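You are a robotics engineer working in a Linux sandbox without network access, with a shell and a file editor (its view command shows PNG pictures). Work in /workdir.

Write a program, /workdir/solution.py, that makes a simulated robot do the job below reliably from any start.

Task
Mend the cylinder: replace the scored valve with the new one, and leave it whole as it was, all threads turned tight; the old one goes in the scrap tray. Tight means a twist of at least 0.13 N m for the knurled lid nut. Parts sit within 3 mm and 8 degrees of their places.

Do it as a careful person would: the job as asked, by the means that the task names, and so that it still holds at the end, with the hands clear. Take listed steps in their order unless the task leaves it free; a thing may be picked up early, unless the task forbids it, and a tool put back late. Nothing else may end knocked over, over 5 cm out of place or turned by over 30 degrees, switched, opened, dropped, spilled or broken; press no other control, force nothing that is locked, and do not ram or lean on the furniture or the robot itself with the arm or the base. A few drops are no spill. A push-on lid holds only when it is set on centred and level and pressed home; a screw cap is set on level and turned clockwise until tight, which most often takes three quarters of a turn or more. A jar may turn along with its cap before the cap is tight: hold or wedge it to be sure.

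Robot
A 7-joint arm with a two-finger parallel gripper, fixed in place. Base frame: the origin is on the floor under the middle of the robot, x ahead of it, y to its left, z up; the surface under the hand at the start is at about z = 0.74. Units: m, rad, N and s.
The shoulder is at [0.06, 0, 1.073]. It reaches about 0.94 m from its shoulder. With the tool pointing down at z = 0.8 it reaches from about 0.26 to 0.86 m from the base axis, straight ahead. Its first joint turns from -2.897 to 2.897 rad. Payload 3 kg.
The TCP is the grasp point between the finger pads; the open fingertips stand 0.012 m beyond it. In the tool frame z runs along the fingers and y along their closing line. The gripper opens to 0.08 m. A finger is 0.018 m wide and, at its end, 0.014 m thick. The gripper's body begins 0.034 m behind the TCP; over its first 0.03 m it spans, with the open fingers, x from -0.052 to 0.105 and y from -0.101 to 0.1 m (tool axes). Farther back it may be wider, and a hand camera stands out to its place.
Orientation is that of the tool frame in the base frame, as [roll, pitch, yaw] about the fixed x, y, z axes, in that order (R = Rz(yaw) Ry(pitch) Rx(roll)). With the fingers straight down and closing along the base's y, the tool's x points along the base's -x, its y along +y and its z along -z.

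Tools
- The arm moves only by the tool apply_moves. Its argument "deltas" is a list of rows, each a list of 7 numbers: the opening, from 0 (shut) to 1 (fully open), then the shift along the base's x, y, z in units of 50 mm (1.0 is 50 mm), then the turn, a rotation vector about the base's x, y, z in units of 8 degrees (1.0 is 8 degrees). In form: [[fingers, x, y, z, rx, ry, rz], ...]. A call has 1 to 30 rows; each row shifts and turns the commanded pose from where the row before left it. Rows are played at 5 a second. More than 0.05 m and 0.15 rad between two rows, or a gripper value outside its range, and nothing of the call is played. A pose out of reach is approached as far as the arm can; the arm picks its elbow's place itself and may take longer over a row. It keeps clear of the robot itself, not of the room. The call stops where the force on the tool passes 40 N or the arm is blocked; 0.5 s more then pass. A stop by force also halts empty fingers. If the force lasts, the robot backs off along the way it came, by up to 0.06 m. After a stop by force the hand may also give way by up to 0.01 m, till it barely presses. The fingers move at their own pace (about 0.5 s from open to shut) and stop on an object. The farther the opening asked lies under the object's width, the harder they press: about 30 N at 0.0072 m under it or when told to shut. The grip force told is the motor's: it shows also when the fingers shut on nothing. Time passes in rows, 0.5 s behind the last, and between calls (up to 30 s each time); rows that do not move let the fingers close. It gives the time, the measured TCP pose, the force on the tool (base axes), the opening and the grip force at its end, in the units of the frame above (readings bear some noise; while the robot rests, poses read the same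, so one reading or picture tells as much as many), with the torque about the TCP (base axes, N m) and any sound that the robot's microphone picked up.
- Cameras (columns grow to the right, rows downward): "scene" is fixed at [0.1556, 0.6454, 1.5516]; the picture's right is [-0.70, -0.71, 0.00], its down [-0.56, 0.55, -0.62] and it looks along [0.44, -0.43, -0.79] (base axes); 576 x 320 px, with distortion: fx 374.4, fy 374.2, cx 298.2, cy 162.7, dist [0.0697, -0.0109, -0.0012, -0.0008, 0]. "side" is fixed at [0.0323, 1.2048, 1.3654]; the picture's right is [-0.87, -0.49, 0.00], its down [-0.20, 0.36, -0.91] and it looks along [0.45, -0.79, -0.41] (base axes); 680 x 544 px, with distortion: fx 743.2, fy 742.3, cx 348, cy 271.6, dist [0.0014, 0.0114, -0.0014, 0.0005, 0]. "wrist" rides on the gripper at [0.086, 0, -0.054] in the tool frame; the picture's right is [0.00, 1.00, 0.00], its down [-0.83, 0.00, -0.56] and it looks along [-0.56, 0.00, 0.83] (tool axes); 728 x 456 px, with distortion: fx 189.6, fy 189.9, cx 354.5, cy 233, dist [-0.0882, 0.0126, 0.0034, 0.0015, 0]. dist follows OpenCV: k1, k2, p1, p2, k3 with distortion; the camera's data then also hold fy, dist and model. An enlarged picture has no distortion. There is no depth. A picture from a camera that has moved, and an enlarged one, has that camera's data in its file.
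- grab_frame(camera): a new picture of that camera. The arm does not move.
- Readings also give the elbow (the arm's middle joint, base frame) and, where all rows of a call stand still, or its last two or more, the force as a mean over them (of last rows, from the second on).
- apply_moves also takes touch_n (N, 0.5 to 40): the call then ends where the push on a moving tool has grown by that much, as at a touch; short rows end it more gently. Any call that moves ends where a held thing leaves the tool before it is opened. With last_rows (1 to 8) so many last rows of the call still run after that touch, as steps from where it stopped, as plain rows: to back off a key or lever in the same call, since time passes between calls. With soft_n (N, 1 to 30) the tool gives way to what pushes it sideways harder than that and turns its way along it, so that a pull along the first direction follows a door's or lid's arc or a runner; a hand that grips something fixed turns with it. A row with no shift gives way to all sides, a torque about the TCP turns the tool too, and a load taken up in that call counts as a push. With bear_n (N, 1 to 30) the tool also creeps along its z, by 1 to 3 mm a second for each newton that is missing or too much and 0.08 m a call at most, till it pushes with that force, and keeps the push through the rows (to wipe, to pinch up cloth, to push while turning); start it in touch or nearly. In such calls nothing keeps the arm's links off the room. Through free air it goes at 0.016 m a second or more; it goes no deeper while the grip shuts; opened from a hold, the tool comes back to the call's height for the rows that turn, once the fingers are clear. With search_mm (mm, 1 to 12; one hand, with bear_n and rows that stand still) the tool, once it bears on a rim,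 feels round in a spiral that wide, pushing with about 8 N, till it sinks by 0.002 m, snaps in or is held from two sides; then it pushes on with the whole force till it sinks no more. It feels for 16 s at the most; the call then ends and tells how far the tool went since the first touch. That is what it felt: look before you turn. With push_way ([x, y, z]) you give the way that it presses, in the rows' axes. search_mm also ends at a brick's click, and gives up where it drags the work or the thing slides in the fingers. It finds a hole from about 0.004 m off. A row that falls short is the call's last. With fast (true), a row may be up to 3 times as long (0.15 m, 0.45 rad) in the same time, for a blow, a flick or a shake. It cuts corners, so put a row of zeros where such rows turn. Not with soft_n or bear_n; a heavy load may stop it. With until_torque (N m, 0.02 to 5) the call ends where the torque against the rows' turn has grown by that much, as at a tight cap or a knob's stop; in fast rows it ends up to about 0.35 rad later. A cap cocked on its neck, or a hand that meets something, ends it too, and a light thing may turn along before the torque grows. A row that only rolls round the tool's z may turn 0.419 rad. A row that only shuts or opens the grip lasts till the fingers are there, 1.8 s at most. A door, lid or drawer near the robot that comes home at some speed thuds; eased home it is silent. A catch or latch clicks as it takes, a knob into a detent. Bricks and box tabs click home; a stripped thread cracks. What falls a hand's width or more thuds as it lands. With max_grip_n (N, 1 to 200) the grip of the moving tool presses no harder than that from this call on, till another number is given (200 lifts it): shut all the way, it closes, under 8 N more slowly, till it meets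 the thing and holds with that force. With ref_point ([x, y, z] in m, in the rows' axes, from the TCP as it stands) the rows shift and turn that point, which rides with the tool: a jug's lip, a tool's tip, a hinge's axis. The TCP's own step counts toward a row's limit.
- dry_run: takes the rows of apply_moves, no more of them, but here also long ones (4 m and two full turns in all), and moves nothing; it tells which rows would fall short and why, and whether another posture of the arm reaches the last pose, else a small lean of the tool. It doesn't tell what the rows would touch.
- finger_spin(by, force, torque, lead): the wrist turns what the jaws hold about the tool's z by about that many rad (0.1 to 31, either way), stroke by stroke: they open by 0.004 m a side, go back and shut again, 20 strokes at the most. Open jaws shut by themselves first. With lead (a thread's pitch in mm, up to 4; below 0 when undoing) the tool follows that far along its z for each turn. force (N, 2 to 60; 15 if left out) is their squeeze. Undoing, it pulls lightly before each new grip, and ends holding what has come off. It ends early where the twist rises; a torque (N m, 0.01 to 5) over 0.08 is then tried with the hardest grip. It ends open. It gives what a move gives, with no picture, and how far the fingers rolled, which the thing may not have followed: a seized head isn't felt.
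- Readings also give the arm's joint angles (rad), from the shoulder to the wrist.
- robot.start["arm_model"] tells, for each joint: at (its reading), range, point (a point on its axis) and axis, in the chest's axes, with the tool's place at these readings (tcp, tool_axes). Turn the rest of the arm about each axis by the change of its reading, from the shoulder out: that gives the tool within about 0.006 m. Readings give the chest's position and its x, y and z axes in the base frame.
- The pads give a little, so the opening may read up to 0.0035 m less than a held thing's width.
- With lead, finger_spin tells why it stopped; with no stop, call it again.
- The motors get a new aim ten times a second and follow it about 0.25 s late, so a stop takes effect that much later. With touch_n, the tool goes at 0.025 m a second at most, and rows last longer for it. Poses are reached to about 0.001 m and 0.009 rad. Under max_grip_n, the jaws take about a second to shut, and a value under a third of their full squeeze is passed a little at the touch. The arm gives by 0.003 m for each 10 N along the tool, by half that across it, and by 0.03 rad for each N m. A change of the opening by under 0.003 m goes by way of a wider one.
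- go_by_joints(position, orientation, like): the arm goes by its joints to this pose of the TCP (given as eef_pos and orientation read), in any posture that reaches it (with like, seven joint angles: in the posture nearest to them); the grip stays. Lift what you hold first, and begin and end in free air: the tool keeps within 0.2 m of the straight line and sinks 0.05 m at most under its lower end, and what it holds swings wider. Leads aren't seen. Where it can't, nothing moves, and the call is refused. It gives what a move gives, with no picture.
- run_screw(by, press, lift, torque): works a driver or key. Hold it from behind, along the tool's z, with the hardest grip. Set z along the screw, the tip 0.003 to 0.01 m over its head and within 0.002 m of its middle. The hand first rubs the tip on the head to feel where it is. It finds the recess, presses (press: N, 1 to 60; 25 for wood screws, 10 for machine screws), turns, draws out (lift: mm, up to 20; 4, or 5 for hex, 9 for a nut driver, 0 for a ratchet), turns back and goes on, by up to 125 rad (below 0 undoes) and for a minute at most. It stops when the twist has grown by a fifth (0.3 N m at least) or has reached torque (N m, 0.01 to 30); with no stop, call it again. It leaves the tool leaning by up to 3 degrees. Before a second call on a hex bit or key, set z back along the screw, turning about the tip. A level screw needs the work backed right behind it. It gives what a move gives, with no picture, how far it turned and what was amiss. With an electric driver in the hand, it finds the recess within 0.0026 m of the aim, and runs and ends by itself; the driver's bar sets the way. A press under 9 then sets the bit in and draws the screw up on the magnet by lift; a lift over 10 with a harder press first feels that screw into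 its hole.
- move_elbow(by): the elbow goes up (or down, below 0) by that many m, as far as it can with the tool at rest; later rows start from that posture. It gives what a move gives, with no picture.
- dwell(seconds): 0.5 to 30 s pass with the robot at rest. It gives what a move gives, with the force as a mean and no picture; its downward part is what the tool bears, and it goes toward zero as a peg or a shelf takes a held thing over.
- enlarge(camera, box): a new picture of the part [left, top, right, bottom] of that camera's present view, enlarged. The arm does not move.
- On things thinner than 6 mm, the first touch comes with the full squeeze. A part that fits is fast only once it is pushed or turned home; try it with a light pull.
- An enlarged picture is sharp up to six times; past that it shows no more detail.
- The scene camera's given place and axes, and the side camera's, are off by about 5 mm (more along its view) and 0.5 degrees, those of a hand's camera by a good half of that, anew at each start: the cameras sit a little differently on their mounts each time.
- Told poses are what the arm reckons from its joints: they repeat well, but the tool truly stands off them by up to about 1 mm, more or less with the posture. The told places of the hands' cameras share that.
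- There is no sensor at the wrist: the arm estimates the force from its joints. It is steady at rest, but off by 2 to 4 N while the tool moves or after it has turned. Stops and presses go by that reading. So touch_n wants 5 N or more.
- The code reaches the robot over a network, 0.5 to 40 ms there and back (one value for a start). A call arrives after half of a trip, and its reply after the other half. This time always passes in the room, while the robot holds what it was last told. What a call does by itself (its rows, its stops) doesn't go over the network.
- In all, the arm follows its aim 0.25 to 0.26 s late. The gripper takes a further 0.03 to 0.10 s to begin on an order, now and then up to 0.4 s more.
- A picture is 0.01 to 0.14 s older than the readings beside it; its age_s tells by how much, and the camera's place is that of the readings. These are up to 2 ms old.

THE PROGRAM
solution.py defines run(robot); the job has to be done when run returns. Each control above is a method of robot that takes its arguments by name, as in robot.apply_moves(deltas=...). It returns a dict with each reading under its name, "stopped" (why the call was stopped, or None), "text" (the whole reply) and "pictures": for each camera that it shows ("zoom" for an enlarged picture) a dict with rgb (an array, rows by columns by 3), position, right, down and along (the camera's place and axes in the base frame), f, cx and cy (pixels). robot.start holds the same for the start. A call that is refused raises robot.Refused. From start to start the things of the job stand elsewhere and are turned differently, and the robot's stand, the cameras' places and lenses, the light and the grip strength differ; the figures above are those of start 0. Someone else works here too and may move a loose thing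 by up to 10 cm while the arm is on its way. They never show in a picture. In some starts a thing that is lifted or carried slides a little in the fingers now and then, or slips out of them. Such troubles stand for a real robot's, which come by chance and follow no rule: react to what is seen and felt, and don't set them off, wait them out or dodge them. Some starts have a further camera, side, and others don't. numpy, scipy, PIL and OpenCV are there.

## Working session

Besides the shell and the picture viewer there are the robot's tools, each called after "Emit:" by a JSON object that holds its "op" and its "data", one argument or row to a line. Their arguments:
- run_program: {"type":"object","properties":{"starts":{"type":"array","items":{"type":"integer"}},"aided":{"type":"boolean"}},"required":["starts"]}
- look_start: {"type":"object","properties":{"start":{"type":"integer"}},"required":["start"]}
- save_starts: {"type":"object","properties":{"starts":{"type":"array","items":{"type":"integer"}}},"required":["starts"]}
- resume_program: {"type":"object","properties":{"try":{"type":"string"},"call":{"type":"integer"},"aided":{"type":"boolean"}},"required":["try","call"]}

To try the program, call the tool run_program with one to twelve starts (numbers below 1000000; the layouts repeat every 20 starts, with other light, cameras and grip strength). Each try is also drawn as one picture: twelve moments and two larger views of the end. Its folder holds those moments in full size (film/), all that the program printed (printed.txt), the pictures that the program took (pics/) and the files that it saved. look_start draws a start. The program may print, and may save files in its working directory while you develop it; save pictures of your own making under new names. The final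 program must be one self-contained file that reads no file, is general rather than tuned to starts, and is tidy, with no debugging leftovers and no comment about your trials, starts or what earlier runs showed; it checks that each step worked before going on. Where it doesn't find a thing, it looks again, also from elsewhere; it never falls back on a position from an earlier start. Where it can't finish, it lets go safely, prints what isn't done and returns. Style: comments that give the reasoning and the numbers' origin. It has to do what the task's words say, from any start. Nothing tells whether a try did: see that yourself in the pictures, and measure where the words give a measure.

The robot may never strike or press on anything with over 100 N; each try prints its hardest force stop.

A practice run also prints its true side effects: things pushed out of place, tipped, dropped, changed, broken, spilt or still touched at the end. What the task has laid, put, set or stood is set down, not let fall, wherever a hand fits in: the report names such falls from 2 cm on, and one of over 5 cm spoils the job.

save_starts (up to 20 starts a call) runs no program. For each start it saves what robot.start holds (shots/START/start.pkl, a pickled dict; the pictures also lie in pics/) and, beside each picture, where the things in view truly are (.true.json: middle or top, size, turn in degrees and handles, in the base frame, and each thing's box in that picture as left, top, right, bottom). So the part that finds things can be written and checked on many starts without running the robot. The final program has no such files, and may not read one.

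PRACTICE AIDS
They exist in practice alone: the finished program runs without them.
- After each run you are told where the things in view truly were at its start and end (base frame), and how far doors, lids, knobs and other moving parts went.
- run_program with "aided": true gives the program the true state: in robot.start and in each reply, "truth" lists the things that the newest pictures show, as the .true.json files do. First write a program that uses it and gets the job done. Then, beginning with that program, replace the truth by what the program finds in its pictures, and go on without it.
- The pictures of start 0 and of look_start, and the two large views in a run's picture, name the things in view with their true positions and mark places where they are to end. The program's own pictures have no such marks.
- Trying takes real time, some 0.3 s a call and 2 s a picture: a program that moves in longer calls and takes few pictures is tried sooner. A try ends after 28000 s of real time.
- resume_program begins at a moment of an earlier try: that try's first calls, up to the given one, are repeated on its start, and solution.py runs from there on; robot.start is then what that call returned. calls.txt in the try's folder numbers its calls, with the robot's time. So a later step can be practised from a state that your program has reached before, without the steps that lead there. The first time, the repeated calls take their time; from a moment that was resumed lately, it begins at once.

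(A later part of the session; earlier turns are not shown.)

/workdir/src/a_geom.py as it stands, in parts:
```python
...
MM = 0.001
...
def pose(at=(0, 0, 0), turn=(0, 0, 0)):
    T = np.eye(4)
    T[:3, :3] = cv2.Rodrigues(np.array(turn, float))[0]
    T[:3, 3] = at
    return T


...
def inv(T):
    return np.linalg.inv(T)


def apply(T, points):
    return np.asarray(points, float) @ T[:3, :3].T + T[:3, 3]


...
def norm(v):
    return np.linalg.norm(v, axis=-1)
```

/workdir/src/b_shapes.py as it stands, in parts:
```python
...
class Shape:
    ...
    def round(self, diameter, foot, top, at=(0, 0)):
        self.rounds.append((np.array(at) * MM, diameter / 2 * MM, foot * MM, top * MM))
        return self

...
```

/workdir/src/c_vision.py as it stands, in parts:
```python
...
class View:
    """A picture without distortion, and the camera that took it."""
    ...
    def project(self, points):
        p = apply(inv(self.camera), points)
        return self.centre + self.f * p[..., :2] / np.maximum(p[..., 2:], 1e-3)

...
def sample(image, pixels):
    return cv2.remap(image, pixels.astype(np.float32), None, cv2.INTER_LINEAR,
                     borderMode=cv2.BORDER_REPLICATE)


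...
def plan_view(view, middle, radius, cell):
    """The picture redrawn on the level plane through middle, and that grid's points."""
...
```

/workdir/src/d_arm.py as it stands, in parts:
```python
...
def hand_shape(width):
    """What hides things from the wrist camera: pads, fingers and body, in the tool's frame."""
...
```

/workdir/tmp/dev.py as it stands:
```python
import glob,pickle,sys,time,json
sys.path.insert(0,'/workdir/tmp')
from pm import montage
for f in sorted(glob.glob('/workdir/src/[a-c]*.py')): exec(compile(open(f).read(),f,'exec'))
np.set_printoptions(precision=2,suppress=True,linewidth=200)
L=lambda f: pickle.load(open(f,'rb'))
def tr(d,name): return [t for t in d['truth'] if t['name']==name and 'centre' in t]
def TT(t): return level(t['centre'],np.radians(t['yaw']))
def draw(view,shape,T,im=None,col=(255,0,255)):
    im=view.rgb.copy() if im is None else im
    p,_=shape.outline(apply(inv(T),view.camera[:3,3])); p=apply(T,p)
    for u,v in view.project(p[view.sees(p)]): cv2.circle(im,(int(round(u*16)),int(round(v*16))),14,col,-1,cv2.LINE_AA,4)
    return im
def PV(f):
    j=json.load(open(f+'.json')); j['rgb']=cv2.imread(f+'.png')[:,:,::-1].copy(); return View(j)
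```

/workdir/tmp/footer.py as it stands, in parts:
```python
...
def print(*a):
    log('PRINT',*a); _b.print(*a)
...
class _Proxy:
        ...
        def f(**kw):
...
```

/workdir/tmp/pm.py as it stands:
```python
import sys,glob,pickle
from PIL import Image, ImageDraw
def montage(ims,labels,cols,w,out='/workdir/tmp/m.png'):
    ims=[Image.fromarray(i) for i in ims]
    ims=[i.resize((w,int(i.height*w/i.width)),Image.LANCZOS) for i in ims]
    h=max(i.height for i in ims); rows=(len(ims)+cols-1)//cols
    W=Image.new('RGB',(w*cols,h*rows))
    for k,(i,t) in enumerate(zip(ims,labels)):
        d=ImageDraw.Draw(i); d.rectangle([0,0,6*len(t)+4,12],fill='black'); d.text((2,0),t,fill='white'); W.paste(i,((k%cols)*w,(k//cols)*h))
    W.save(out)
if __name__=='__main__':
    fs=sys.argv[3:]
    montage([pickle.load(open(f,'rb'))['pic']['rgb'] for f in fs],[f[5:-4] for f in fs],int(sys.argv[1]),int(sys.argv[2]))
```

```bash
cd /workdir; ls runs | tail -30; ls runs/009_start0 | head -80 | tr '\n' ' '; grep -n "PIC\|INHAND\|SEEN\|LAID\|PUT\|LOST" runs/009_start0/log.txt | cut -c1-170 | head -120
```

```text
002_start0
003_start0
004_start0
005_start0
006_start0
007_start0
008_start1
008_start10
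008_start11
008_start14
008_start18
008_start19
008_start2
008_start3
008_start4
008_start5
008_start6
008_start9
009_start0
009_start13
009_start15
009_start17
009_start18
009_start3
calls.txt film film.png log.txt pics printed.txt solution.py v001.pkl v004.pkl v007.pkl v010.pkl v013.pkl v016.pkl v019.pkl v029.pkl v032.pkl v040.pkl v050.pkl v063.pkl v066.pkl v074.pkl v084.pkl v087.pkl v091.pkl v099.pkl v102.pkl v109.pkl v119.pkl v122.pkl v126.pkl v138.pkl v141.pkl v149.pkl v159.pkl v162.pkl v166.pkl v173.pkl v176.pkl v184.pkl v194.pkl v198.pkl v200.pkl v202.pkl v206.pkl v218.pkl v221.pkl v229.pkl v239.pkl v242.pkl v246.pkl v256.pkl v259.pkl v267.pkl v277.pkl v280.pkl v284.pkl v292.pkl v295.pkl v300.pkl v310.pkl v313.pkl v317.pkl v329.pkl v332.pkl v340.pkl v347.pkl v351.pkl v362.pkl v365.pkl v373.pkl v385.pkl 1:#1 PIC _i>__init__
12:#4 PIC look
16:#7 PIC look
19:#10 PIC look
22:#13 PIC look
25:#16 PIC look
28:#19 PIC look
44:#29 PIC inhand>look
45:INHAND knurled lid nut [619.8 317.5 858.2] [  -0.1    1.8 -109.6] rel [-1.8 -0.1  2.8] [ 0.   1.7 -0. ] 0.75
49:#32 PIC put>inhand>look
50:INHAND knurled lid nut [483.1 249.  850.5] [-0.  -7.  90.3] rel [14.7  0.6 -9.4] [-0.  -7.1  0. ] 0.76
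64:#40 PIC put>inhand>look
65:INHAND knurled lid nut [484.1 234.5 754.8] [-0.2 -0.4 90.3] rel [ 0.1 -0.  -0.3] [ 0.  -0.2 -0. ] 0.76
77:PUT knurled lid nut [ 0.2 -0.2 -4.9] [-0.3 -0.1 -0. ]
82:#50 PIC release>look
83:LAID knurled lid nut [-7.2 -0.1  9.3] [ 0.  0. -0.] 0.12
102:#63 PIC inhand>look
103:INHAND knurled lid nut [585.3 360.8 848.3] [  -0.    -5.  -109.2] rel [12.4  0.  -9.1] [ 0.  -5.1 -0. ] 0.7
108:#66 PIC put>inhand>look
109:INHAND knurled lid nut [414.1 232.6 847.3] [ 0.   1.3 90.3] rel [-1.6  0.7  0.2] [-0.   1.2  0. ] 0.73
124:#74 PIC put>inhand>look
125:INHAND knurled lid nut [415.3 234.4 754.3] [ 0.2 -0.  90.2] rel [ 0.1 -0.   0.1] [-0.  -0.4  0. ] 0.75
138:PUT knurled lid nut [ 0.5  0.  -5. ] [ 0.   0.1 -0.1]
143:#84 PIC release>look
144:LAID knurled lid nut [-13.5   0.4  16.3] [ 0.  0. -0.] 0.24
148:#87 PIC transfer>pick>true
152:#91 PIC transfer>pick>look
153:SEEN valve chest lid [603.4 344.1 824. ] [ 0.  0. 90.] 0.87 true [604. 345. 824.] [  0.   0. -90.]
164:#99 PIC transfer>pick>inhand>look
166:INHAND valve chest lid [602.2 343.7 854.6] [-0.   0.2 90. ] rel [-0.1  0.2  0.2] [-0.   0.2  0. ] 0.95
170:#102 PIC transfer>put>inhand>look
171:INHAND valve chest lid [405.1 414.2 854.7] [-0.1  0.1 89.9] rel [ 0.2 -0.3  0.3] [-0.1 -0.  -0. ] 0.98
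181:#109 PIC transfer>put>inhand>look
182:INHAND valve chest lid [404.1 413.7 751.9] [-0.   0.1 89.9] rel [-0.2  0.2 -0.2] [ 0.2 -0.  -0. ] 0.96
193:PUT valve chest lid [-0.2 -0.3  0.1] [ 0.1 -0.1  0.3]
197:#119 PIC transfer>release>look
198:LAID valve chest lid [ 0.2 -0.5  0. ] [0.  0.  0.4] 0.96
202:#122 PIC transfer>pick>true
207:#126 PIC transfer>pick>look
208:SEEN green valve chest [603.8 344.3 811. ] [ 0.   0.  89.9] 0.86 true [604. 345. 811.] [  0.   0. -90.]
222:#138 PIC transfer>pick>inhand>look
223:INHAND green valve chest [602.5 344.6 858.9] [ 0.5  0.4 90. ] rel [ 0.   0.6 -0.1] [ 0.5  0.4 -0. ] 0.87
227:#141 PIC transfer>put>inhand>look
228:INHAND green valve chest [424.5 314.3 859. ] [ 0.1 -0.4 89.8] rel [ 0.2 -0.3 -0. ] [ 0.1 -0.2  0. ] 0.9
240:#149 PIC transfer>put>inhand>look
241:INHAND green valve chest [424.2 314.4 757. ] [-0.9 -0.4 90.3] rel [-0.1 -0.1 -0.3] [-0.7 -0.4  0. ] 0.91
254:PUT green valve chest [-0.  -0.4 -0.7] [ 0.  -0.2 -0.2]
258:#159 PIC transfer>release>look
259:LAID green valve chest [ 0.1 -0.1 -0.5] [ 0.   0.  -0.2] 0.96
263:#162 PIC transfer>pick>true
267:#166 PIC transfer>pick>look
268:SEEN scored valve [603.2 345.1 809. ] [ 0.   0.  89.7] 0.9 true [604. 345. 809.] [  0.   0. -90.]
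278:#173 PIC transfer>pick>inhand>look
279:INHAND scored valve [602.  345.2 855.5] [-1.3  1.4 89.9] rel [0.  0.2 0.1] [-1.5  1.4  0.2] 0.93
283:#176 PIC transfer>put>inhand>look
284:INHAND scored valve [581.  105.7 855.5] [-0.1 -0.1 90.1] rel [0.1 0.1 0. ] [ 0.1 -0.2  0. ] 0.93
295:#184 PIC transfer>put>inhand>look
296:INHAND scored valve [581.9 104.2 759.6] [-0.2  0.  89.6] rel [-0.4 -0.   0.2] [-0.   0.  -0.1] 0.93
309:PUT scored valve [ 0.3 -0.4  0. ] [-0.1  0.  -0. ]
314:#194 PIC transfer>release>look
315:LAID scored valve [ 0.8 -0.4 -0.9] [0.  0.  0.1] 0.98
320:#198 PIC look
322:#200 PIC look
324:#202 PIC transfer>pick>true
329:#206 PIC transfer>pick>look
330:SEEN new valve [590.7 543.1 751. ] [ 0.   0.  49.3] 0.92 true [591. 543. 751.] [   0.    0. -131.]
346:#218 PIC transfer>pick>inhand>look
347:INHAND new valve [591.1 544.3 852.4] [ 0.9 -0.7 50.1] rel [ 0.7  0.4 -2.7] [ 0.9 -0.7  0.8] 0.62
353:#221 PIC transfer>put>inhand>look
354:INHAND new valve [603.2 344.2 852.4] [-0.8  0.7 89.6] rel [ 0.2  0.2 -0.6] [-0.9  0.7 -0.5] 0.63
365:#229 PIC transfer>put>inhand>look
366:INHAND new valve [604.  344.6 816.7] [ 0.2  8.8 90.2] rel [ 0.5 -0.1  0.1] [0.1 9.  0.1] 0.69
377:PUT new valve [-0.8  0.1  6. ] [-0.1  1.9 -0. ]
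382:#239 PIC transfer>release>look
383:LAID new valve [-0.7  0.1  1. ] [ 0.   0.  -0.3] 0.8
386:#242 PIC transfer>pick>true
390:#246 PIC transfer>pick>look
391:SEEN green valve chest [424.5 313.7 749. ] [ 0.   0.  89.8] 0.92 true [425. 314. 749.] [  0.   0. -90.]
404:#256 PIC transfer>pick>inhand>look
405:INHAND green valve chest [424.  314.4 858.3] [-0.2 -0.2 89.9] rel [ 0.6  0.9 -0.5] [-0.2 -0.2  0.1] 0.93
411:#259 PIC transfer>put>inhand>look
412:INHAND green valve chest [605.  344.9 858.3] [ 0.2 -0.2 90. ] rel [-0.3 -0.   0. ] [ 0.2 -0.   0.1] 0.88
426:#267 PIC transfer>put>inhand>look
427:INHAND green valve chest [604.1 344.7 850.2] [-0.4  0.2 90. ] rel [ 0.1 -0.2  0. ] [-0.2  0.   0. ] 0.89
440:PUT green valve chest [0.1 0.2 0.3] [0.  0.4 0.3]
445:#277 PIC transfer>release>look
446:LAID green valve chest [ 0.8  0.3 -0.3] [0.  0.  0.3] 0.73
449:#280 PIC transfer>pick>true
453:#284 PIC transfer>pick>look
454:SEEN valve chest lid [404.6 414.2 744. ] [ 0.   0.  90.4] 0.93 true [405. 415. 744.] [  0.   0. -90.]
465:#292 PIC transfer>pick>inhand>look
466:INHAND valve chest lid [403.8 413.6 855.8] [-0.1  0.1 90.6] rel [-0.2  1.1  0.2] [-0.1  0.1  0.2] 0.98
472:#295 PIC transfer>put>inhand>look
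473:INHAND valve chest lid [604.1 344.  855.6] [ 0.2 -0.1 89.7] rel [ 0.1 -0.4 -0.1] [ 0.3  0.  -0. ] 0.95
481:#300 PIC transfer>put>inhand>look
482:INHAND valve chest lid [603.9 344.  845.3] [-0.  -0.2 90.2] rel [-0.1  0.1 -0.1] [-0.1 -0.1  0. ] 0.95
493:PUT valve chest lid [-0.1  0.   1.1] [ 0.  -0.2  0.1]
498:#310 PIC transfer>release>look
499:LAID valve chest lid [-0.1  0.4  0.2] [0.  0.  0.1] 0.82
502:#313 PIC transfer>pick>true
507:#317 PIC transfer>pick>look
508:SEEN knurled lid nut [483.8 222.3 746. ] [ 0.   0.  90.1] 0.8 true [485. 222. 746.] [  0.   0. -91.]
524:#329 PIC transfer>pick>inhand>look
525:INHAND knurled lid nut [483.  234.2 850.3] [ 0.1 -4.9 90.1] rel [11.6  0.9 -6.5] [ 0. -5.  0.] 0.76
529:#332 PIC transfer>put>inhand>look
530:INHAND knurled lid nut [619.5 315.2 849.9] [-0.1  0.  90. ] rel [-0.1 -0.   0. ] [ 0. -0.  0.] 0.79
544:#340 PIC transfer>put>inhand>look
545:INHAND knurled lid nut [619.4 315.2 847.1] [-0.1  0.  90. ] rel [ 0.1 -0.1 -0.3] [ 0. -0.  0.] 0.79
551:PUT knurled lid nut [-0.3 -0.4 -5.1] [-0.1  0.1  0.4]
568:#347 PIC transfer>pick>true
572:#351 PIC transfer>pick>look
573:SEEN knurled lid nut [414.1 223.2 746. ] [ 0.   0.  90.1] 0.82 true [415. 223. 746.] [  0.   0. -89.]
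588:#362 PIC transfer>pick>inhand>look
589:INHAND knurled lid nut [413.8 224.  858. ] [ 0.   0.4 90. ] rel [0.4 0.2 0.5] [ 0.   0.4 -0. ] 0.65
595:#365 PIC transfer>put>inhand>look
596:INHAND knurled lid nut [588.8 367.4 860.6] [ 0.   2.5 90. ] rel [-4.8 -0.1  2.8] [ 0.   2.3 -0. ] 0.75
623:#373 PIC transfer>put>inhand>look
624:INHAND knurled lid nut [589.6 374.4 848.1] [ 0.  -0.1 90. ] rel [ 1.2  0.2 -0.4] [-0.  -0.2  0. ] 0.73
640:PUT knurled lid nut [-0.3  0.2 11.6] [0.3 0.1 0.3]
649:#385 PIC look
```

View /workdir/start0/pics/000_scene.png

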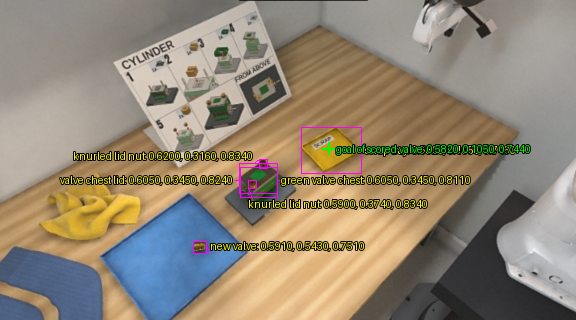

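```bash
cd /workdir; cat >> tmp/dev.py <<'EOF'
exec(compile(open('/workdir/src/d_arm.py').read(),'d_arm','exec'))
def LD(f):
    d=L(f)
    if 'png' in d['pic']: d['pic']['rgb']=cv2.imdecode(d['pic']['png'],1)
    r=d['read']; d['tool']=pose(r['eef_pos'],Rotation.from_euler('xyz',r['orientation']).as_rotvec())
    return d
def VW(d): return View(d['pic'],d.get('E',np.eye(4)),[(hand_shape(d['read']['grip_width']),d['tool'])])
def P6(T): return '%s %s'%(np.round(T[:3,3]*1e3,1),np.round(Rotation.from_matrix(T[:3,:3]).as_euler('xyz',degrees=True),1))
EOF
python -c "
exec(open('tmp/dev.py').read())
fs=['runs/009_start0/v%03d.pkl'%n for n in (29,32,40,50,317,340,198,200,218,229,239,385)]
montage([LD(f)['pic']['rgb'] for f in fs],[f[5:] for f in fs],3,600)
"
```

```text
(no output)
```

View /workdir/tmp/m.png

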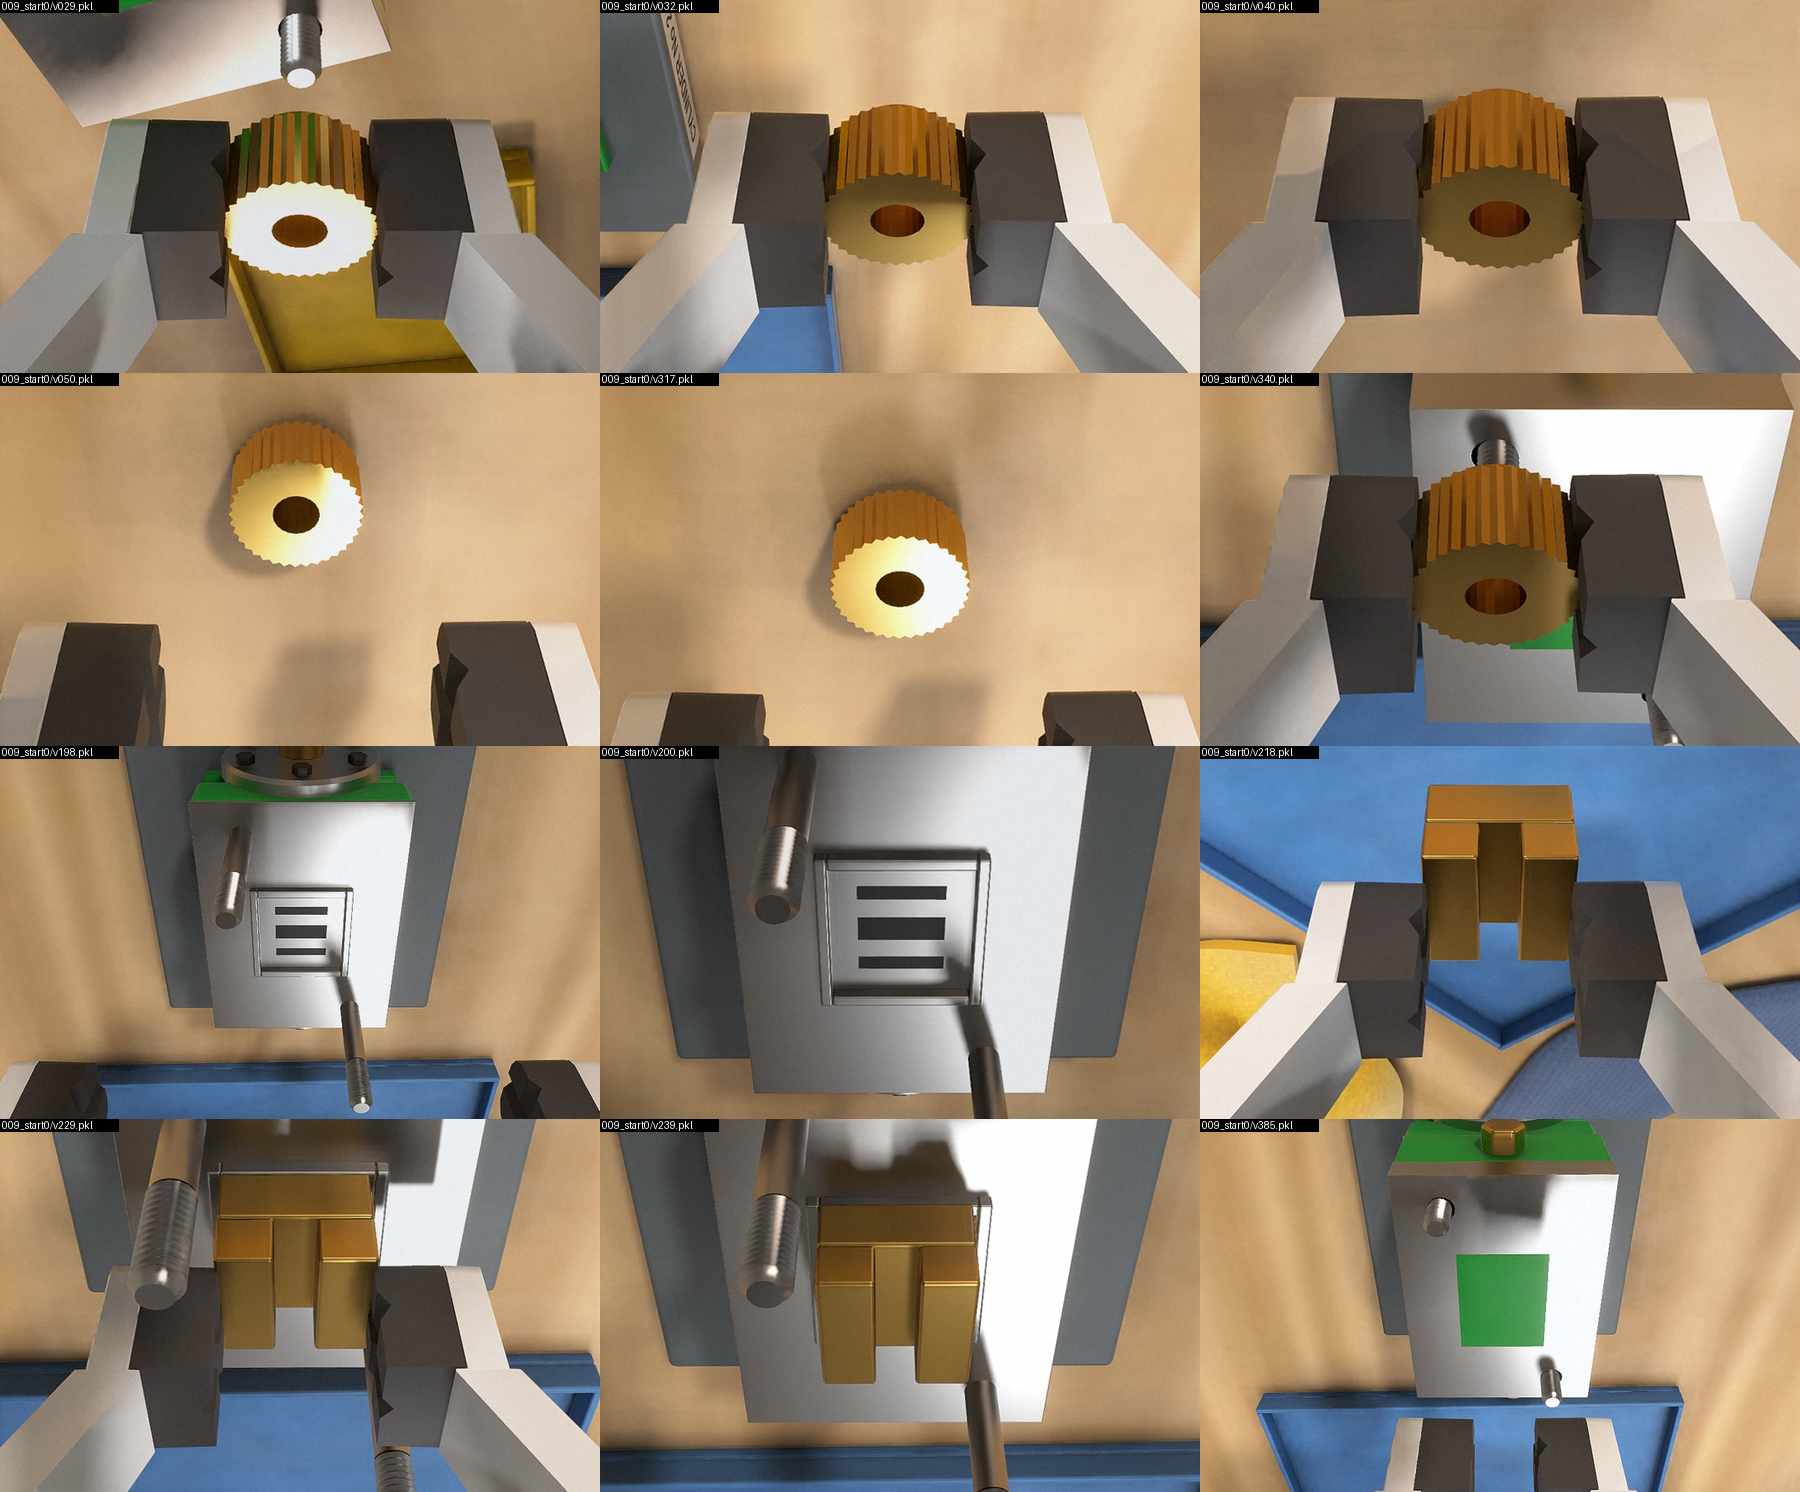

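```bash
cd /workdir; cat > tmp/t3.py <<'EOF'
exec(open('tmp/dev.py').read())
for s in (0,3,13,15,17,18):
    print('start',s)
    for f in sorted(glob.glob('runs/009_start%d/v*.pkl'%s)):
        d=L(f)
        if 'inhand' not in d['tag']: continue
        r=d['read']; tool=pose(r['eef_pos'],Rotation.from_euler('xyz',r['orientation']).as_rotvec())
        ts=[t for t in d['truth'] if 'centre' in t and ('nut' in t['name'] or 'valve' in t['name'])]
        t=min(ts,key=lambda t:norm(np.array(t['centre'])-apply(tool,(0,0,.007))))
        print('  ',f[-7:-4],t['name'][-9:].replace(' ',''),np.round(apply(inv(tool),t['centre'])*1e3,1),t['tilt'],end=' |' if 'put' not in d['tag'] or True else '')
    print()
EOF
python tmp/t3.py | sed 's/  */ /g'
```

```text
start 0
 029 dlidnut [-0.9 -0. 6.9] 1 | 032 dlidnut [-0.8 -0.4 7.6] 2 | 040 dlidnut [-0.5 -0.5 7.6] 5 | 063 dlidnut [1.6 0.2 8.9] 1 | 066 dlidnut [ 0.6 -0.2 8.8] 6 | 074 dlidnut [0.2 0.1 8.5] 5 | 099 chestlid [-0.2 -0. 9.7] 0 | 102 chestlid [-0.9 -0.4 9.5] 0 | 109 chestlid [-0.1 -0.2 8.9] 0 | 138 lvechest [-0.4 0.4 5.8] 0 | 141 lvechest [0.1 0. 5.9] 1 | 149 lvechest [ 0.2 -0.3 6.2] 1 | 173 redvalve [ 1.2 -0.3 8.5] 1 | 176 redvalve [ 0.5 -0.3 8.5] 1 | 184 redvalve [ 0.4 -0.4 8.4] 1 | 218 newvalve [-0.9 0.5 19. ] 1 | 221 newvalve [-0.2 0. 18.6] 1 | 229 newvalve [-0.2 -0.4 17.7] 7 | 256 lvechest [-0.3 -0.2 5.7] 0 | 259 lvechest [-0.5 -0.2 5.6] 0 | 267 lvechest [-0.8 -0.4 6.5] 1 | 292 chestlid [-0.3 0.7 8.7] 0 | 295 chestlid [-1.1 -0.4 9.5] 0 | 300 chestlid [ 0. -0.4 9.3] 0 | 329 dlidnut [ 0.7 -0.4 6. ] 0 | 332 dlidnut [0.5 0.1 6.6] 5 | 340 dlidnut [ 0.3 -0.1 7.1] 5 | 362 dlidnut [ 0.6 -0.7 6.1] 0 | 365 dlidnut [-0.2 0.3 6.9] 0 | 373 dlidnut [-0.4 0.3 7. ] 2 |
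start 3
 030 dlidnut [ 0.5 -0.3 8.3] 2 | 033 dlidnut [0.2 0. 7.9] 2 | 041 dlidnut [0.5 0.5 7.6] 6 | 065 dlidnut [ 0.5 -0.5 8.8] 1 | 085 chestlid [-0.6 -0.1 9.4] 0 | 088 chestlid [-1. -0.1 9.7] 0 | 096 chestlid [-1. -0.1 9.8] 0 | 120 lvechest [-0.2 0.1 5.4] 0 | 123 lvechest [-0.1 -0.5 5.8] 1 | 131 lvechest [-0.4 0. 6.1] 0 | 156 redvalve [0.7 0.6 7.8] 0 | 159 redvalve [0.4 0.1 8.1] 1 | 167 redvalve [0.6 0.2 8.9] 1 | 196 newvalve [ 0.6 0.2 11.8] 1 | 199 newvalve [ 0.5 -0.3 11.3] 1 | 207 newvalve [ 0.5 -0.3 12. ] 2 | 236 lvechest [-0.8 0.4 5.7] 0 | 239 lvechest [-0.3 0.5 4.9] 0 | 246 lvechest [-0.9 -0.2 5.4] 1 | 275 chestlid [-0.9 0.2 9. ] 0 | 278 chestlid [-0.5 -0.4 9.4] 0 | 286 chestlid [-0.8 -0.3 9. ] 0 | 312 dlidnut [-0.3 -0.2 5.5] 0 | 315 dlidnut [-0.2 0.4 5.5] 0 | 323 dlidnut [-0.1 0.3 6. ] 0 |
start 13
 034 dlidnut [ 1.3 -0.8 9.1] 0 | 037 dlidnut [-1.7 -0.7 9.4] 4 | 045 dlidnut [-1.6 0. 9.6] 6 | 065 dlidnut [ 1.6 -0.7 6.4] 1 | 068 dlidnut [-0.6 -0.7 6.8] 0 | 075 dlidnut [-1.5 -0.4 6.8] 6 | 099 chestlid [0.1 0.2 9.5] 0 | 102 chestlid [ 0.8 0.7 10.5] 0 | 110 chestlid [0.7 0.7 9.6] 0 | 139 lvechest [-1.6 -0.1 5.4] 0 | 142 lvechest [-0.7 0.5 5.8] 1 | 150 lvechest [-0.9 0.4 5.2] 0 | 176 redvalve [-1. 0.1 8.6] 0 | 179 redvalve [-0.7 -0.6 8.7] 3 | 187 redvalve [-1.3 -1.3 8.3] 4 | 216 newvalve [ -9. 51.1 112.5] 0 | 219 dlidnut [100.5 125.9 132.9] 0 | 227 dlidnut [112.7 120.6 93.6] 0 | 256 lvechest [0.9 0.1 6. ] 0 | 259 lvechest [ 0.1 -0.2 5.7] 4 | 267 lvechest [ 0.4 -0.6 5.7] 3 | 294 chestlid [-3.4 -0.3 8.9] 0 | 297 chestlid [-3.2 0.1 9. ] 0 | 304 chestlid [-2.8 -0.1 8.5] 0 | 329 dlidnut [-1.8 -0.2 7.4] 0 | 332 dlidnut [-2.6 -0.6 6.5] 6 | 340 dlidnut [-2. 0.4 6.2] 6 | 367 dlidnut [-1.4 -0.8 6. ] 0 | 370 dlidnut [-2. 0.2 6.1] 6 | 374 dlidnut [-1.5 -0.3 5.7] 5 |
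start 15
 034 dlidnut [-0.8 0.4 9.2] 0 | 037 dlidnut [-0.1 0. 8.3] 2 | 045 dlidnut [-0.4 0.2 8.2] 5 | 068 dlidnut [-0.7 0. 8.9] 1 | 071 dlidnut [0.1 0.5 8.8] 5 | 079 dlidnut [-0. 0.4 9.2] 5 | 103 chestlid [0. 0.5 9.2] 0 | 106 chestlid [-0.2 0.5 9.3] 0 | 113 chestlid [-0.1 0.7 8.9] 0 | 133 lvechest [0.2 0.4 5.3] 0 | 136 lvechest [0.4 0.5 4.3] 1 | 143 lvechest [0.7 0.6 4.8] 1 | 167 redvalve [1.6 0.5 8.5] 0 | 170 redvalve [ 1.8 -0.1 8.6] 1 | 176 redvalve [2.1 0.8 8.5] 1 | 201 newvalve [2.1 0.2 8.4] 0 | 204 newvalve [1.6 0.3 8.8] 2 | 212 newvalve [2.1 0.7 8.5] 1 | 237 lvechest [ 0.3 -0. 5.9] 0 | 240 lvechest [0.3 0.2 5.3] 0 | 244 lvechest [0.7 0.3 5.3] 1 | 272 chestlid [ 0.9 -0.2 9.3] 0 | 275 chestlid [0.8 0.1 9.6] 0 | 283 chestlid [0.5 0. 9.4] 0 | 308 dlidnut [1.5 0.7 6.7] 1 | 311 dlidnut [1.9 0.3 6.9] 5 | 319 dlidnut [1.7 0. 7.1] 6 | 346 dlidnut [0.7 0.6 6.3] 0 | 349 dlidnut [ 0.3 -0.2 6.1] 1 | 357 dlidnut [0.7 0.4 6.2] 5 |
start 17
 034 dlidnut [ 0.3 -0.4 9. ] 1 | 037 dlidnut [ 0.2 -0.6 8.6] 2 | 045 dlidnut [0.4 0.2 8.6] 6 | 064 dlidnut [-0.1 0.3 7.3] 1 | 067 dlidnut [ 0.2 -0.5 7.9] 0 | 075 dlidnut [0.2 0.2 7.9] 6 | 104 chestlid [-1. -0.2 9.7] 0 | 107 chestlid [-1.3 0.3 10.1] 0 | 115 chestlid [-1. 0.2 9.2] 0 | 143 lvechest [-1. -0.3 5.3] 0 | 146 lvechest [-1.7 -0.2 5.6] 0 | 150 lvechest [-1.7 -0.3 5.6] 0 | 176 redvalve [ 0.2 -0. 8.7] 0 | 179 redvalve [0.1 0.4 8.4] 2 | 184 redvalve [ 0.3 -0.6 8.2] 1 | 217 newvalve [0.2 0.5 8.3] 0 | 220 newvalve [ 0.1 -0.4 8.3] 2 | 224 newvalve [0.6 0.1 8.5] 2 | 248 lvechest [-0.9 0.5 6.4] 0 | 251 lvechest [-1.1 -0.1 6.3] 0 | 259 lvechest [-0.6 0.5 6.5] 0 | 287 chestlid [-0.4 0.4 10.4] 0 | 290 chestlid [-0.5 -0.5 10.3] 0 | 298 chestlid [-0.5 -0.7 9.9] 0 | 323 dlidnut [-1. -0.2 6.8] 0 | 326 dlidnut [-1.2 0.2 6.3] 6 | 334 dlidnut [-0.5 -0.2 6.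 ] 6 | 359 dlidnut [-0.7 -0.1 6.1] 0 | 362 dlidnut [-0.2 -0.4 7. ] 0 | 370 dlidnut [-0.2 0.3 6.6] 1 |
start 18
 034 dlidnut [-0.1 -0.4 9.2] 1 | 037 dlidnut [0.5 0.4 8.8] 5 | 045 dlidnut [ 1.1 -0. 8.9] 6 | 059 dlidnut [-0.2 -0.1 7.8] 1 | 062 dlidnut [ 0.3 -0. 7.7] 6 | 069 dlidnut [-0.4 -0. 7.5] 6 | 093 chestlid [ 1.4 -0.3 8.7] 0 | 096 chestlid [ 1.1 -0.4 9.2] 0 | 100 chestlid [ 1.3 -0.2 9.3] 0 | 124 lvechest [1.4 0.4 5.2] 0 | 127 lvechest [1.4 0.2 5.9] 0 | 132 lvechest [ 1.3 -0.3 6.4] 0 | 161 redvalve [ 3.3 -0.3 9. ] 0 | 164 redvalve [ 3.3 -0.1 9. ] 2 | 171 redvalve [2.8 0.1 8.2] 3 | 205 newvalve [ 3.8 -0.1 12.5] 1 | 208 newvalve [ 3.2 0.1 12.8] 2 | 216 newvalve [ 3. -0.3 12.4] 1 | 245 lvechest [1.4 0.2 5.4] 0 | 248 lvechest [ 1.6 -0.5 5.2] 0 | 256 lvechest [1.4 0.3 5.3] 0 | 282 chestlid [1.2 0.6 8.7] 0 | 285 chestlid [ 1.6 -0.2 8.8] 0 | 293 chestlid [ 1.7 -0.7 9. ] 0 | 321 dlidnut [1.1 0.1 6.9] 0 | 324 dlidnut [1.6 0.2 7.3] 6 | 332 dlidnut [1.4 0.1 7. ] 6 | 354 dlidnut [ 2.3 -0.3 7.2] 0 | 357 dlidnut [2.4 0.1 6.9] 5 | 361 dlidnut [2.5 0.1 7.2] 5 |
```

```bash
cd /workdir; sed -n 324,384p runs/009_start0/log.txt | cut -c1-220 | grep -v settle; grep -n "new valve" runs/009_start13/log.txt | cut -c1-200
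```

```text
#202 PIC transfer>pick>true
#203 transfer>pick>over>move  t 426.0 [590.6 543.  864.9] [3.136, 0.0, -2.286] F [-0.6, 0.7, -0.9] Tz -0.03 w 0.0316 0.0 q7 0.087 
#204 transfer>pick>move  t 426.9 [590.8 542.4 794.7] [3.136, 0.0, -2.283] F [-0.6, 1.3, -1.4] Tz -0.15 w 0.0316 0.0 q7 0.087 
      TRUE scrap tray 0.582 0.105 0.746 -99.0 0
#205 transfer>pick>look>rest  t 427.9 [590.5 542.2 794.5] [3.136, 0.0, -2.283] F [-0.5, 1.4, -2.0] Tz -0.16 w 0.0316 0.1 q7 0.087 
#206 PIC transfer>pick>look
SEEN new valve [590.7 543.1 751. ] [ 0.   0.  49.3] 0.92 true [591. 543. 751.] [   0.    0. -131.]
#207 transfer>pick>move  t 428.7 [591.2 542.6 776.2] [3.138, 0.002, -2.283] F [-0.3, 1.0, -1.2] Tz -0.12 w 0.0316 0.0 q7 0.101 
#208 transfer>pick>feel {'touch_n': 6} t 431.0 [590.6 542.5 759.6] [3.136, 0.0, -2.283] F [0.1, -0.2, 1.3] Tz -0.03 w 0.0316 0.0 q7 0.099 
      TRUE valve chest leaflet 0.922 0.235 0.873 -91.0 0
#214 transfer>pick>grip  t 435.4 [590.6 542.6 759.9] [3.14, 0.0, -2.276] F [-0.2, -0.7, 0.7] Tz 0.11 w 0.0216 30.5 q7 0.096 
#215 transfer>pick>feel {'touch_n': 12} t 440.1 [590.8 543.1 799.8] [3.14, 0.0, -2.276] F [0.5, 1.1, -1.3] Tz -0.13 w 0.021 29.4 q7 0.094 
      TRUE new valve 0.591 0.544 0.781 -130.0 1
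#216 transfer>pick>move  t 441.0 [590.6 542.7 863.8] [3.14, -0.002, -2.276] F [0.3, 0.4, -1.8] Tz -0.1 w 0.021 30.4 q7 0.086 
      TRUE new valve 0.591 0.543 0.845 -130.0 1
#217 transfer>pick>inhand>look>rest  t 442.0 [590.8 543.  864. ] [3.14, 0.0, -2.276] F [0.6, 0.8, -1.0] Tz -0.13 w 0.021 30.3 q7 0.086 
      TRUE new valve 0.591 0.544 0.845 -130.0 1
#218 PIC transfer>pick>inhand>look
INHAND new valve [591.1 544.3 852.4] [ 0.9 -0.7 50.1] rel [ 0.7  0.4 -2.7] [ 0.9 -0.7  0.8] 0.62
#219 transfer>put>move  t 443.9 [603.6 343.4 864.6] [-3.129, -0.012, -1.577] F [0.8, 0.3, -1.2] Tz -0.08 w 0.021 30.1 q7 -0.717 
      TRUE new valve 0.604 0.344 0.846 -90.0 1
      TRUE scrap tray 0.582 0.105 0.746 -99.0 0
#220 transfer>put>inhand>look>rest  t 444.9 [603.8 343.  864.6] [-3.129, -0.012, -1.579] F [-0.3, 0.5, -1.0] Tz 0.01 w 0.021 30.0 q7 -0.716 
      TRUE new valve 0.604 0.343 0.846 -91.0 1
#221 PIC transfer>put>inhand>look
INHAND new valve [603.2 344.2 852.4] [-0.8  0.7 89.6] rel [ 0.2  0.2 -0.6] [-0.9  0.7 -0.5] 0.63
#222 transfer>put>move  t 445.7 [604.6 343.3 828.3] [3.14, 0.0, -1.571] F [2.0, 1.3, 1.5] Tz 0.18 w 0.021 30.3 q7 -0.719 
      TRUE new valve 0.605 0.343 0.811 -90.0 7
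      TRUE new valve 0.604 0.343 0.811 -90.0 7
      TRUE new valve 0.605 0.343 0.811 -90.0 7
#228 transfer>put>inhand>look>rest  t 450.2 [604.7 342.8 828.7] [3.138, 0.002, -1.569] F [-4.2, -1.8, 9.7] Tz 0.01 w 0.021 29.6 q7 -0.724 
#229 PIC transfer>put>inhand>look
INHAND new valve [604.  344.6 816.7] [ 0.2  8.8 90.2] rel [ 0.5 -0.1  0.1] [0.1 9.  0.1] 0.69
      TRUE new valve 0.605 0.343 0.811 -90.0 6
      TRUE new valve 0.605 0.343 0.811 -90.0 5
      TRUE new valve 0.605 0.343 0.811 -90.0 6
#235 transfer>put>feel {'touch_n': 6} t 454.8 [604.7 340.2 827.5] [-3.14, 0.122, -1.572] F [-0.7, 0.5, 0.9] Tz 0.05 w 0.021 29.9 q7 -0.789 ['stopped in row 2: the force on the tool changed by as much as was asked; the co
      TRUE new valve 0.605 0.342 0.811 -90.0 6
PUT new valve [-0.8  0.1  6. ] [-0.1  1.9 -0. ]
#236 transfer>release>grip  t 456.0 [605.5 341.1 827. ] [-3.14, 0.122, -1.572] F [0.9, -0.2, 1.2] Tz 0.02 w 0.0321 0.0 q7 -0.789 
      TRUE new valve 0.605 0.342 0.811 -90.0 7
#237 transfer>release>move  t 457.4 [606.4 341.8 862.7] [-3.14, 0.122, -1.572] F [0.7, 0.5, 0.2] Tz 0.04 w 0.0321 0.1 q7 -0.808 
#238 transfer>release>look>rest  t 458.4 [606.3 341.7 862.6] [-3.14, 0.122, -1.572] F [1.1, 0.4, 1.1] Tz 0.06 w 0.0321 0.1 q7 -0.808 
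#239 PIC transfer>release>look
LAID new valve [-0.7  0.1  1. ] [ 0.   0.  -0.3] 0.8
#240 transfer>release>move  t 459.9 [605.4 341.1 865. ] [-3.14, 0.122, -1.572] F [0.5, 0.0, -1.1] Tz 0.14 w 0.0321 0.1 q7 -0.81 
2:      TRUE new valve 0.619 0.533 0.751 -115.0 0
328:      TRUE new valve 0.577 0.563 0.751 -122.0 0
331:SEEN new valve [619.2 532.2 751. ] [ 0.   0.  64.4] 0.09 true [619. 533. 751.] [   0.    0. -115.]
340:INHAND new valve [617.1 528.8 861.4] [  3.  -11.1  63.6] rel [-4.2 -0.1  6.8] [  3.  -11.1  -0.8] 0.15
345:INHAND new valve [605.  289.5 869.1] [-3.3  0.4 89.9] rel [-4.  -0.4  6.7] [-3.3  0.4  0. ] 0.35
354:INHAND new valve [606.1 289.6 826.8] [-0.3  2.3 90.3] rel [-4.1 -0.2  4.4] [-0.2  2.4  0.2] 0.39
361:PUT new valve [-0.3 -1.7 16.3] [-0.3 -0.3  0.1]
366:LAID new valve [ 1.9 -0.  -3.8] [0.  0.  0.3] 0.44
595:      TRUE new valve 0.577 0.564 0.751 -122.0 0
```

```bash
cd /workdir; cat > tmp/t3.py <<'EOF'
exec(open('tmp/dev.py').read())
ims=[];lb=[]
def grid(im,cell,step=5):
    im=im.copy(); n=im.shape[0]//2
    for k in range(-20,21):
        p=int(round(n+k*step*MM/cell))
        if 0<=p<im.shape[0]:
            im[p,::6]=(255,0,255); im[::6,p]=(255,0,255)
    return im
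d=LD('runs/009_start0/v317.pkl'); v=VW(d)
ims.append(grid(plan_view(v,np.array([.4838,.2223,.753]),.015,.05*MM)[0],.05*MM)); lb.append('nut')
d=LD('runs/009_start0/v200.pkl'); v=VW(d)
ims.append(grid(plan_view(v,np.array([.6041,.3445,.802]),.024,.08*MM)[0],.08*MM)); lb.append('seat z802')
ims.append(grid(plan_view(v,np.array([.6041,.3445,.805]),.024,.08*MM)[0],.08*MM)); lb.append('seat z805')
montage(ims,lb,3,600)
EOF
python tmp/t3.py; grep CAL runs/009_start0/log.txt
```

```text
CAL [-1.2 -1.1 -0.7] [-0.5 -0.   0.1] [604.3 344.3 798.8] [ 0.  0. 90.] 0.8431464193482673
CAL [-1.2  0.8 -3.5] [-0.5 -0.   0.1] [604.3 344.3 802.3] [ 0.   0.  90.1] [np.float64(0.9), np.float64(0.96), np.float64(0.93), np.float64(0.97), np.float64(0.84), np.float64(0.84)]
```

View /workdir/tmp/m.png

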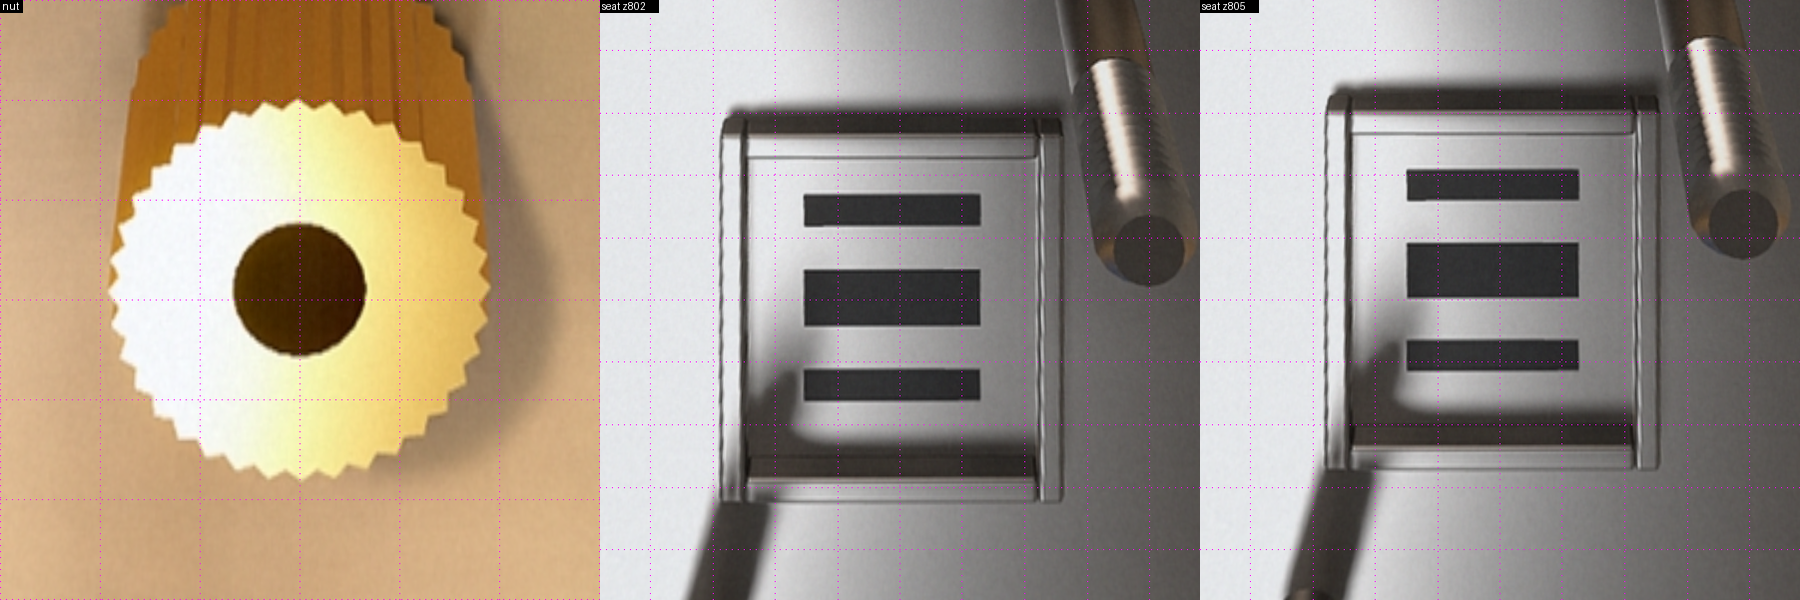

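```bash
cd /workdir; n=$(grep -n "LOST" runs/009_start3/log.txt | head -1 | cut -d: -f1); sed -n "$((n-16)),$((n+8))p" runs/009_start3/log.txt | cut -c1-260; for s in 0 3 13 15 17 18; do grep -c "left the tool" runs/009_start$s/log.txt; done; grep -h "left the tool" runs/009_start*/log.txt | cut -c1-250; cat runs/009_start3/printed.txt | tail -5 | cut -c1-300; cat > tmp/t3.py <<'EOF'
exec(open('tmp/dev.py').read())
d=LD('runs/009_start0/v317.pkl'); v=VW(d)
c=np.array([.4838,.2218,.753]); a=np.linspace(0,2*np.pi,720,endpoint=False); r=np.arange(8,10.5,.02)*MM
P=c+np.stack([np.cos(a)[:,None]*r,np.sin(a)[:,None]*r,0*a[:,None]*r],-1)
im=sample(v.rgb.astype(np.float32),v.project(P))[...,1]; g=-ndimage.gaussian_filter1d(im,3,1,order=1); R=r[g.argmax(1)]*1e3
F=abs(np.fft.rfft(R-R.mean()))/360; print(R.mean(),F.argmax(),F.max(),F[:4])
EOF
python tmp/t3.py
```

```text
#60 spin {'by': -31, 'force': 40, 'lead': -1.0, 'torque': 0.6} t 241.3 [589.9 373.9 844.5] [3.133, 0.004, 1.401] F [0.1, -0.3, -0.2] Tz -0.03 w 0.0288 0.0 q7 -3.459 ['fingers rolled: -15.533', 'strokes: 6']
      TRUE knurled lid nut 0.59 0.374 0.837 79.0 0
#61 spin {'by': -31, 'force': 30, 'lead': -1.0} t 294.7 [588.9 373.8 852.4] [3.131, 0.007, 1.407] F [0.9, 0.3, -1.5] Tz -0.03 w 0.0178 31.7 q7 -3.47 ['fingers rolled: -12.566', 'strokes: 5', 'stopped: it has come off its thread and is still held']
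      TRUE green valve chest 0.604 0.345 0.811 -90.0 0
      TRUE valve chest lid 0.604 0.345 0.824 -90.0 0
      TRUE knurled lid nut 0.589 0.374 0.844 78.0 1
#62 feel {'touch_n': 10} t 301.2 [588.8 373.4 861.4] [3.129, 0.005, -2.777] F [-1.5, 5.5, -0.5] Tz 0.04 w 0.0178 31.1 q7 0.305 
      TRUE knurled lid nut 0.589 0.374 0.853 -162.0 1
#63 feel {'touch_n': 10} t 304.7 [589.1 373.6 866.3] [3.133, 0.007, 1.412] F [-0.5, 8.5, -1.0] Tz 0.04 w 0.0178 31.4 q7 2.07 
      TRUE knurled lid nut 0.589 0.374 0.858 78.0 1
#64 inhand>look>rest  t 305.8 [589.4 373.5 865.8] [3.133, 0.009, 1.415] F [-1.1, 7.6, -1.1] Tz 0.0 w 0.0178 31.5 q7 2.068 
      TRUE knurled lid nut 0.589 0.374 0.857 79.0 1
#65 PIC inhand>look
INHAND knurled lid nut [590.2 373.  857.7] [  0.5  -0.2 -98.9] rel [ 0.3  0.8 -0.6] [0.  0.3 0. ] 0.8
#66 put>move  t 307.9 [542.  335.9 867.2] [3.127, 0.005, 2.32] F [-0.6, 4.7, 1.1] Tz 0.01 w 0.0 24.0 q7 1.239 ['stopped in row 8: the held thing left the tool; the commanded pose is now the measured one']
      TRUE knurled lid nut 0.565 0.353 0.762 86.0 0
LOST nut
#67 rest  t 308.9 [541.7 336.  865.8] [3.129, 0.004, 2.32] F [-1.0, 4.9, 0.7] Tz -0.03 w 0.0 24.3 q7 1.239 
#68 rest  t 310.0 [541.7 336.  865.9] [3.129, 0.004, 2.32] F [-0.6, 4.9, 0.8] Tz -0.04 w 0.0 24.1 q7 1.239 
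#69 PIC true
#70 move  t 310.7 [541.9 336.  864.6] [3.129, 0.004, 2.32] F [-0.2, 4.4, 1.2] Tz 0.04 w 0.0 24.6 q7 1.237 
#71 transfer>pick>over>move  t 314.9 [603.9 345.  864.6] [3.14, 0.0, -1.573] F [-0.2, -4.8, 1.2] Tz 0.02 w 0.0698 0.2 q7 -0.993 
#72 PIC transfer>pick>true
#73 transfer>pick>over>move  t 315.6 [603.1 345.1 864.6] [3.14, 0.0, -1.576] F [0.3, -4.9, 1.5] Tz -0.06 w 0.0698 0.1 q7 -0.988 
#74 transfer>pick>move  t 316.4 [603.2 345.3 867.3] [3.14, 0.0, -1.576] F [0.2, -5.0, 0.6] Tz -0.03 w 0.0698 0.1 q7 -0.988 
0
1
0
0
0
0
#66 put>move  t 307.9 [542.  335.9 867.2] [3.127, 0.005, 2.32] F [-0.6, 4.7, 1.1] Tz 0.01 w 0.0 24.0 q7 1.239 ['stopped in row 8: the held thing left the tool; the commanded pose is now the measured one']
    G=over(name,T); a.move(shifted(G,UP*.035))
                    ~~~~~~^^^^^^^^^^^^^^^^^^^^
  File "solution.py", line 526, in move
    raise Failed("the arm was stopped on its way")
<run_path>.Failed: the arm was stopped on its way
9.310083333333306 36 0.21532124453296705 [0.   0.05 0.01 0.  ]
```

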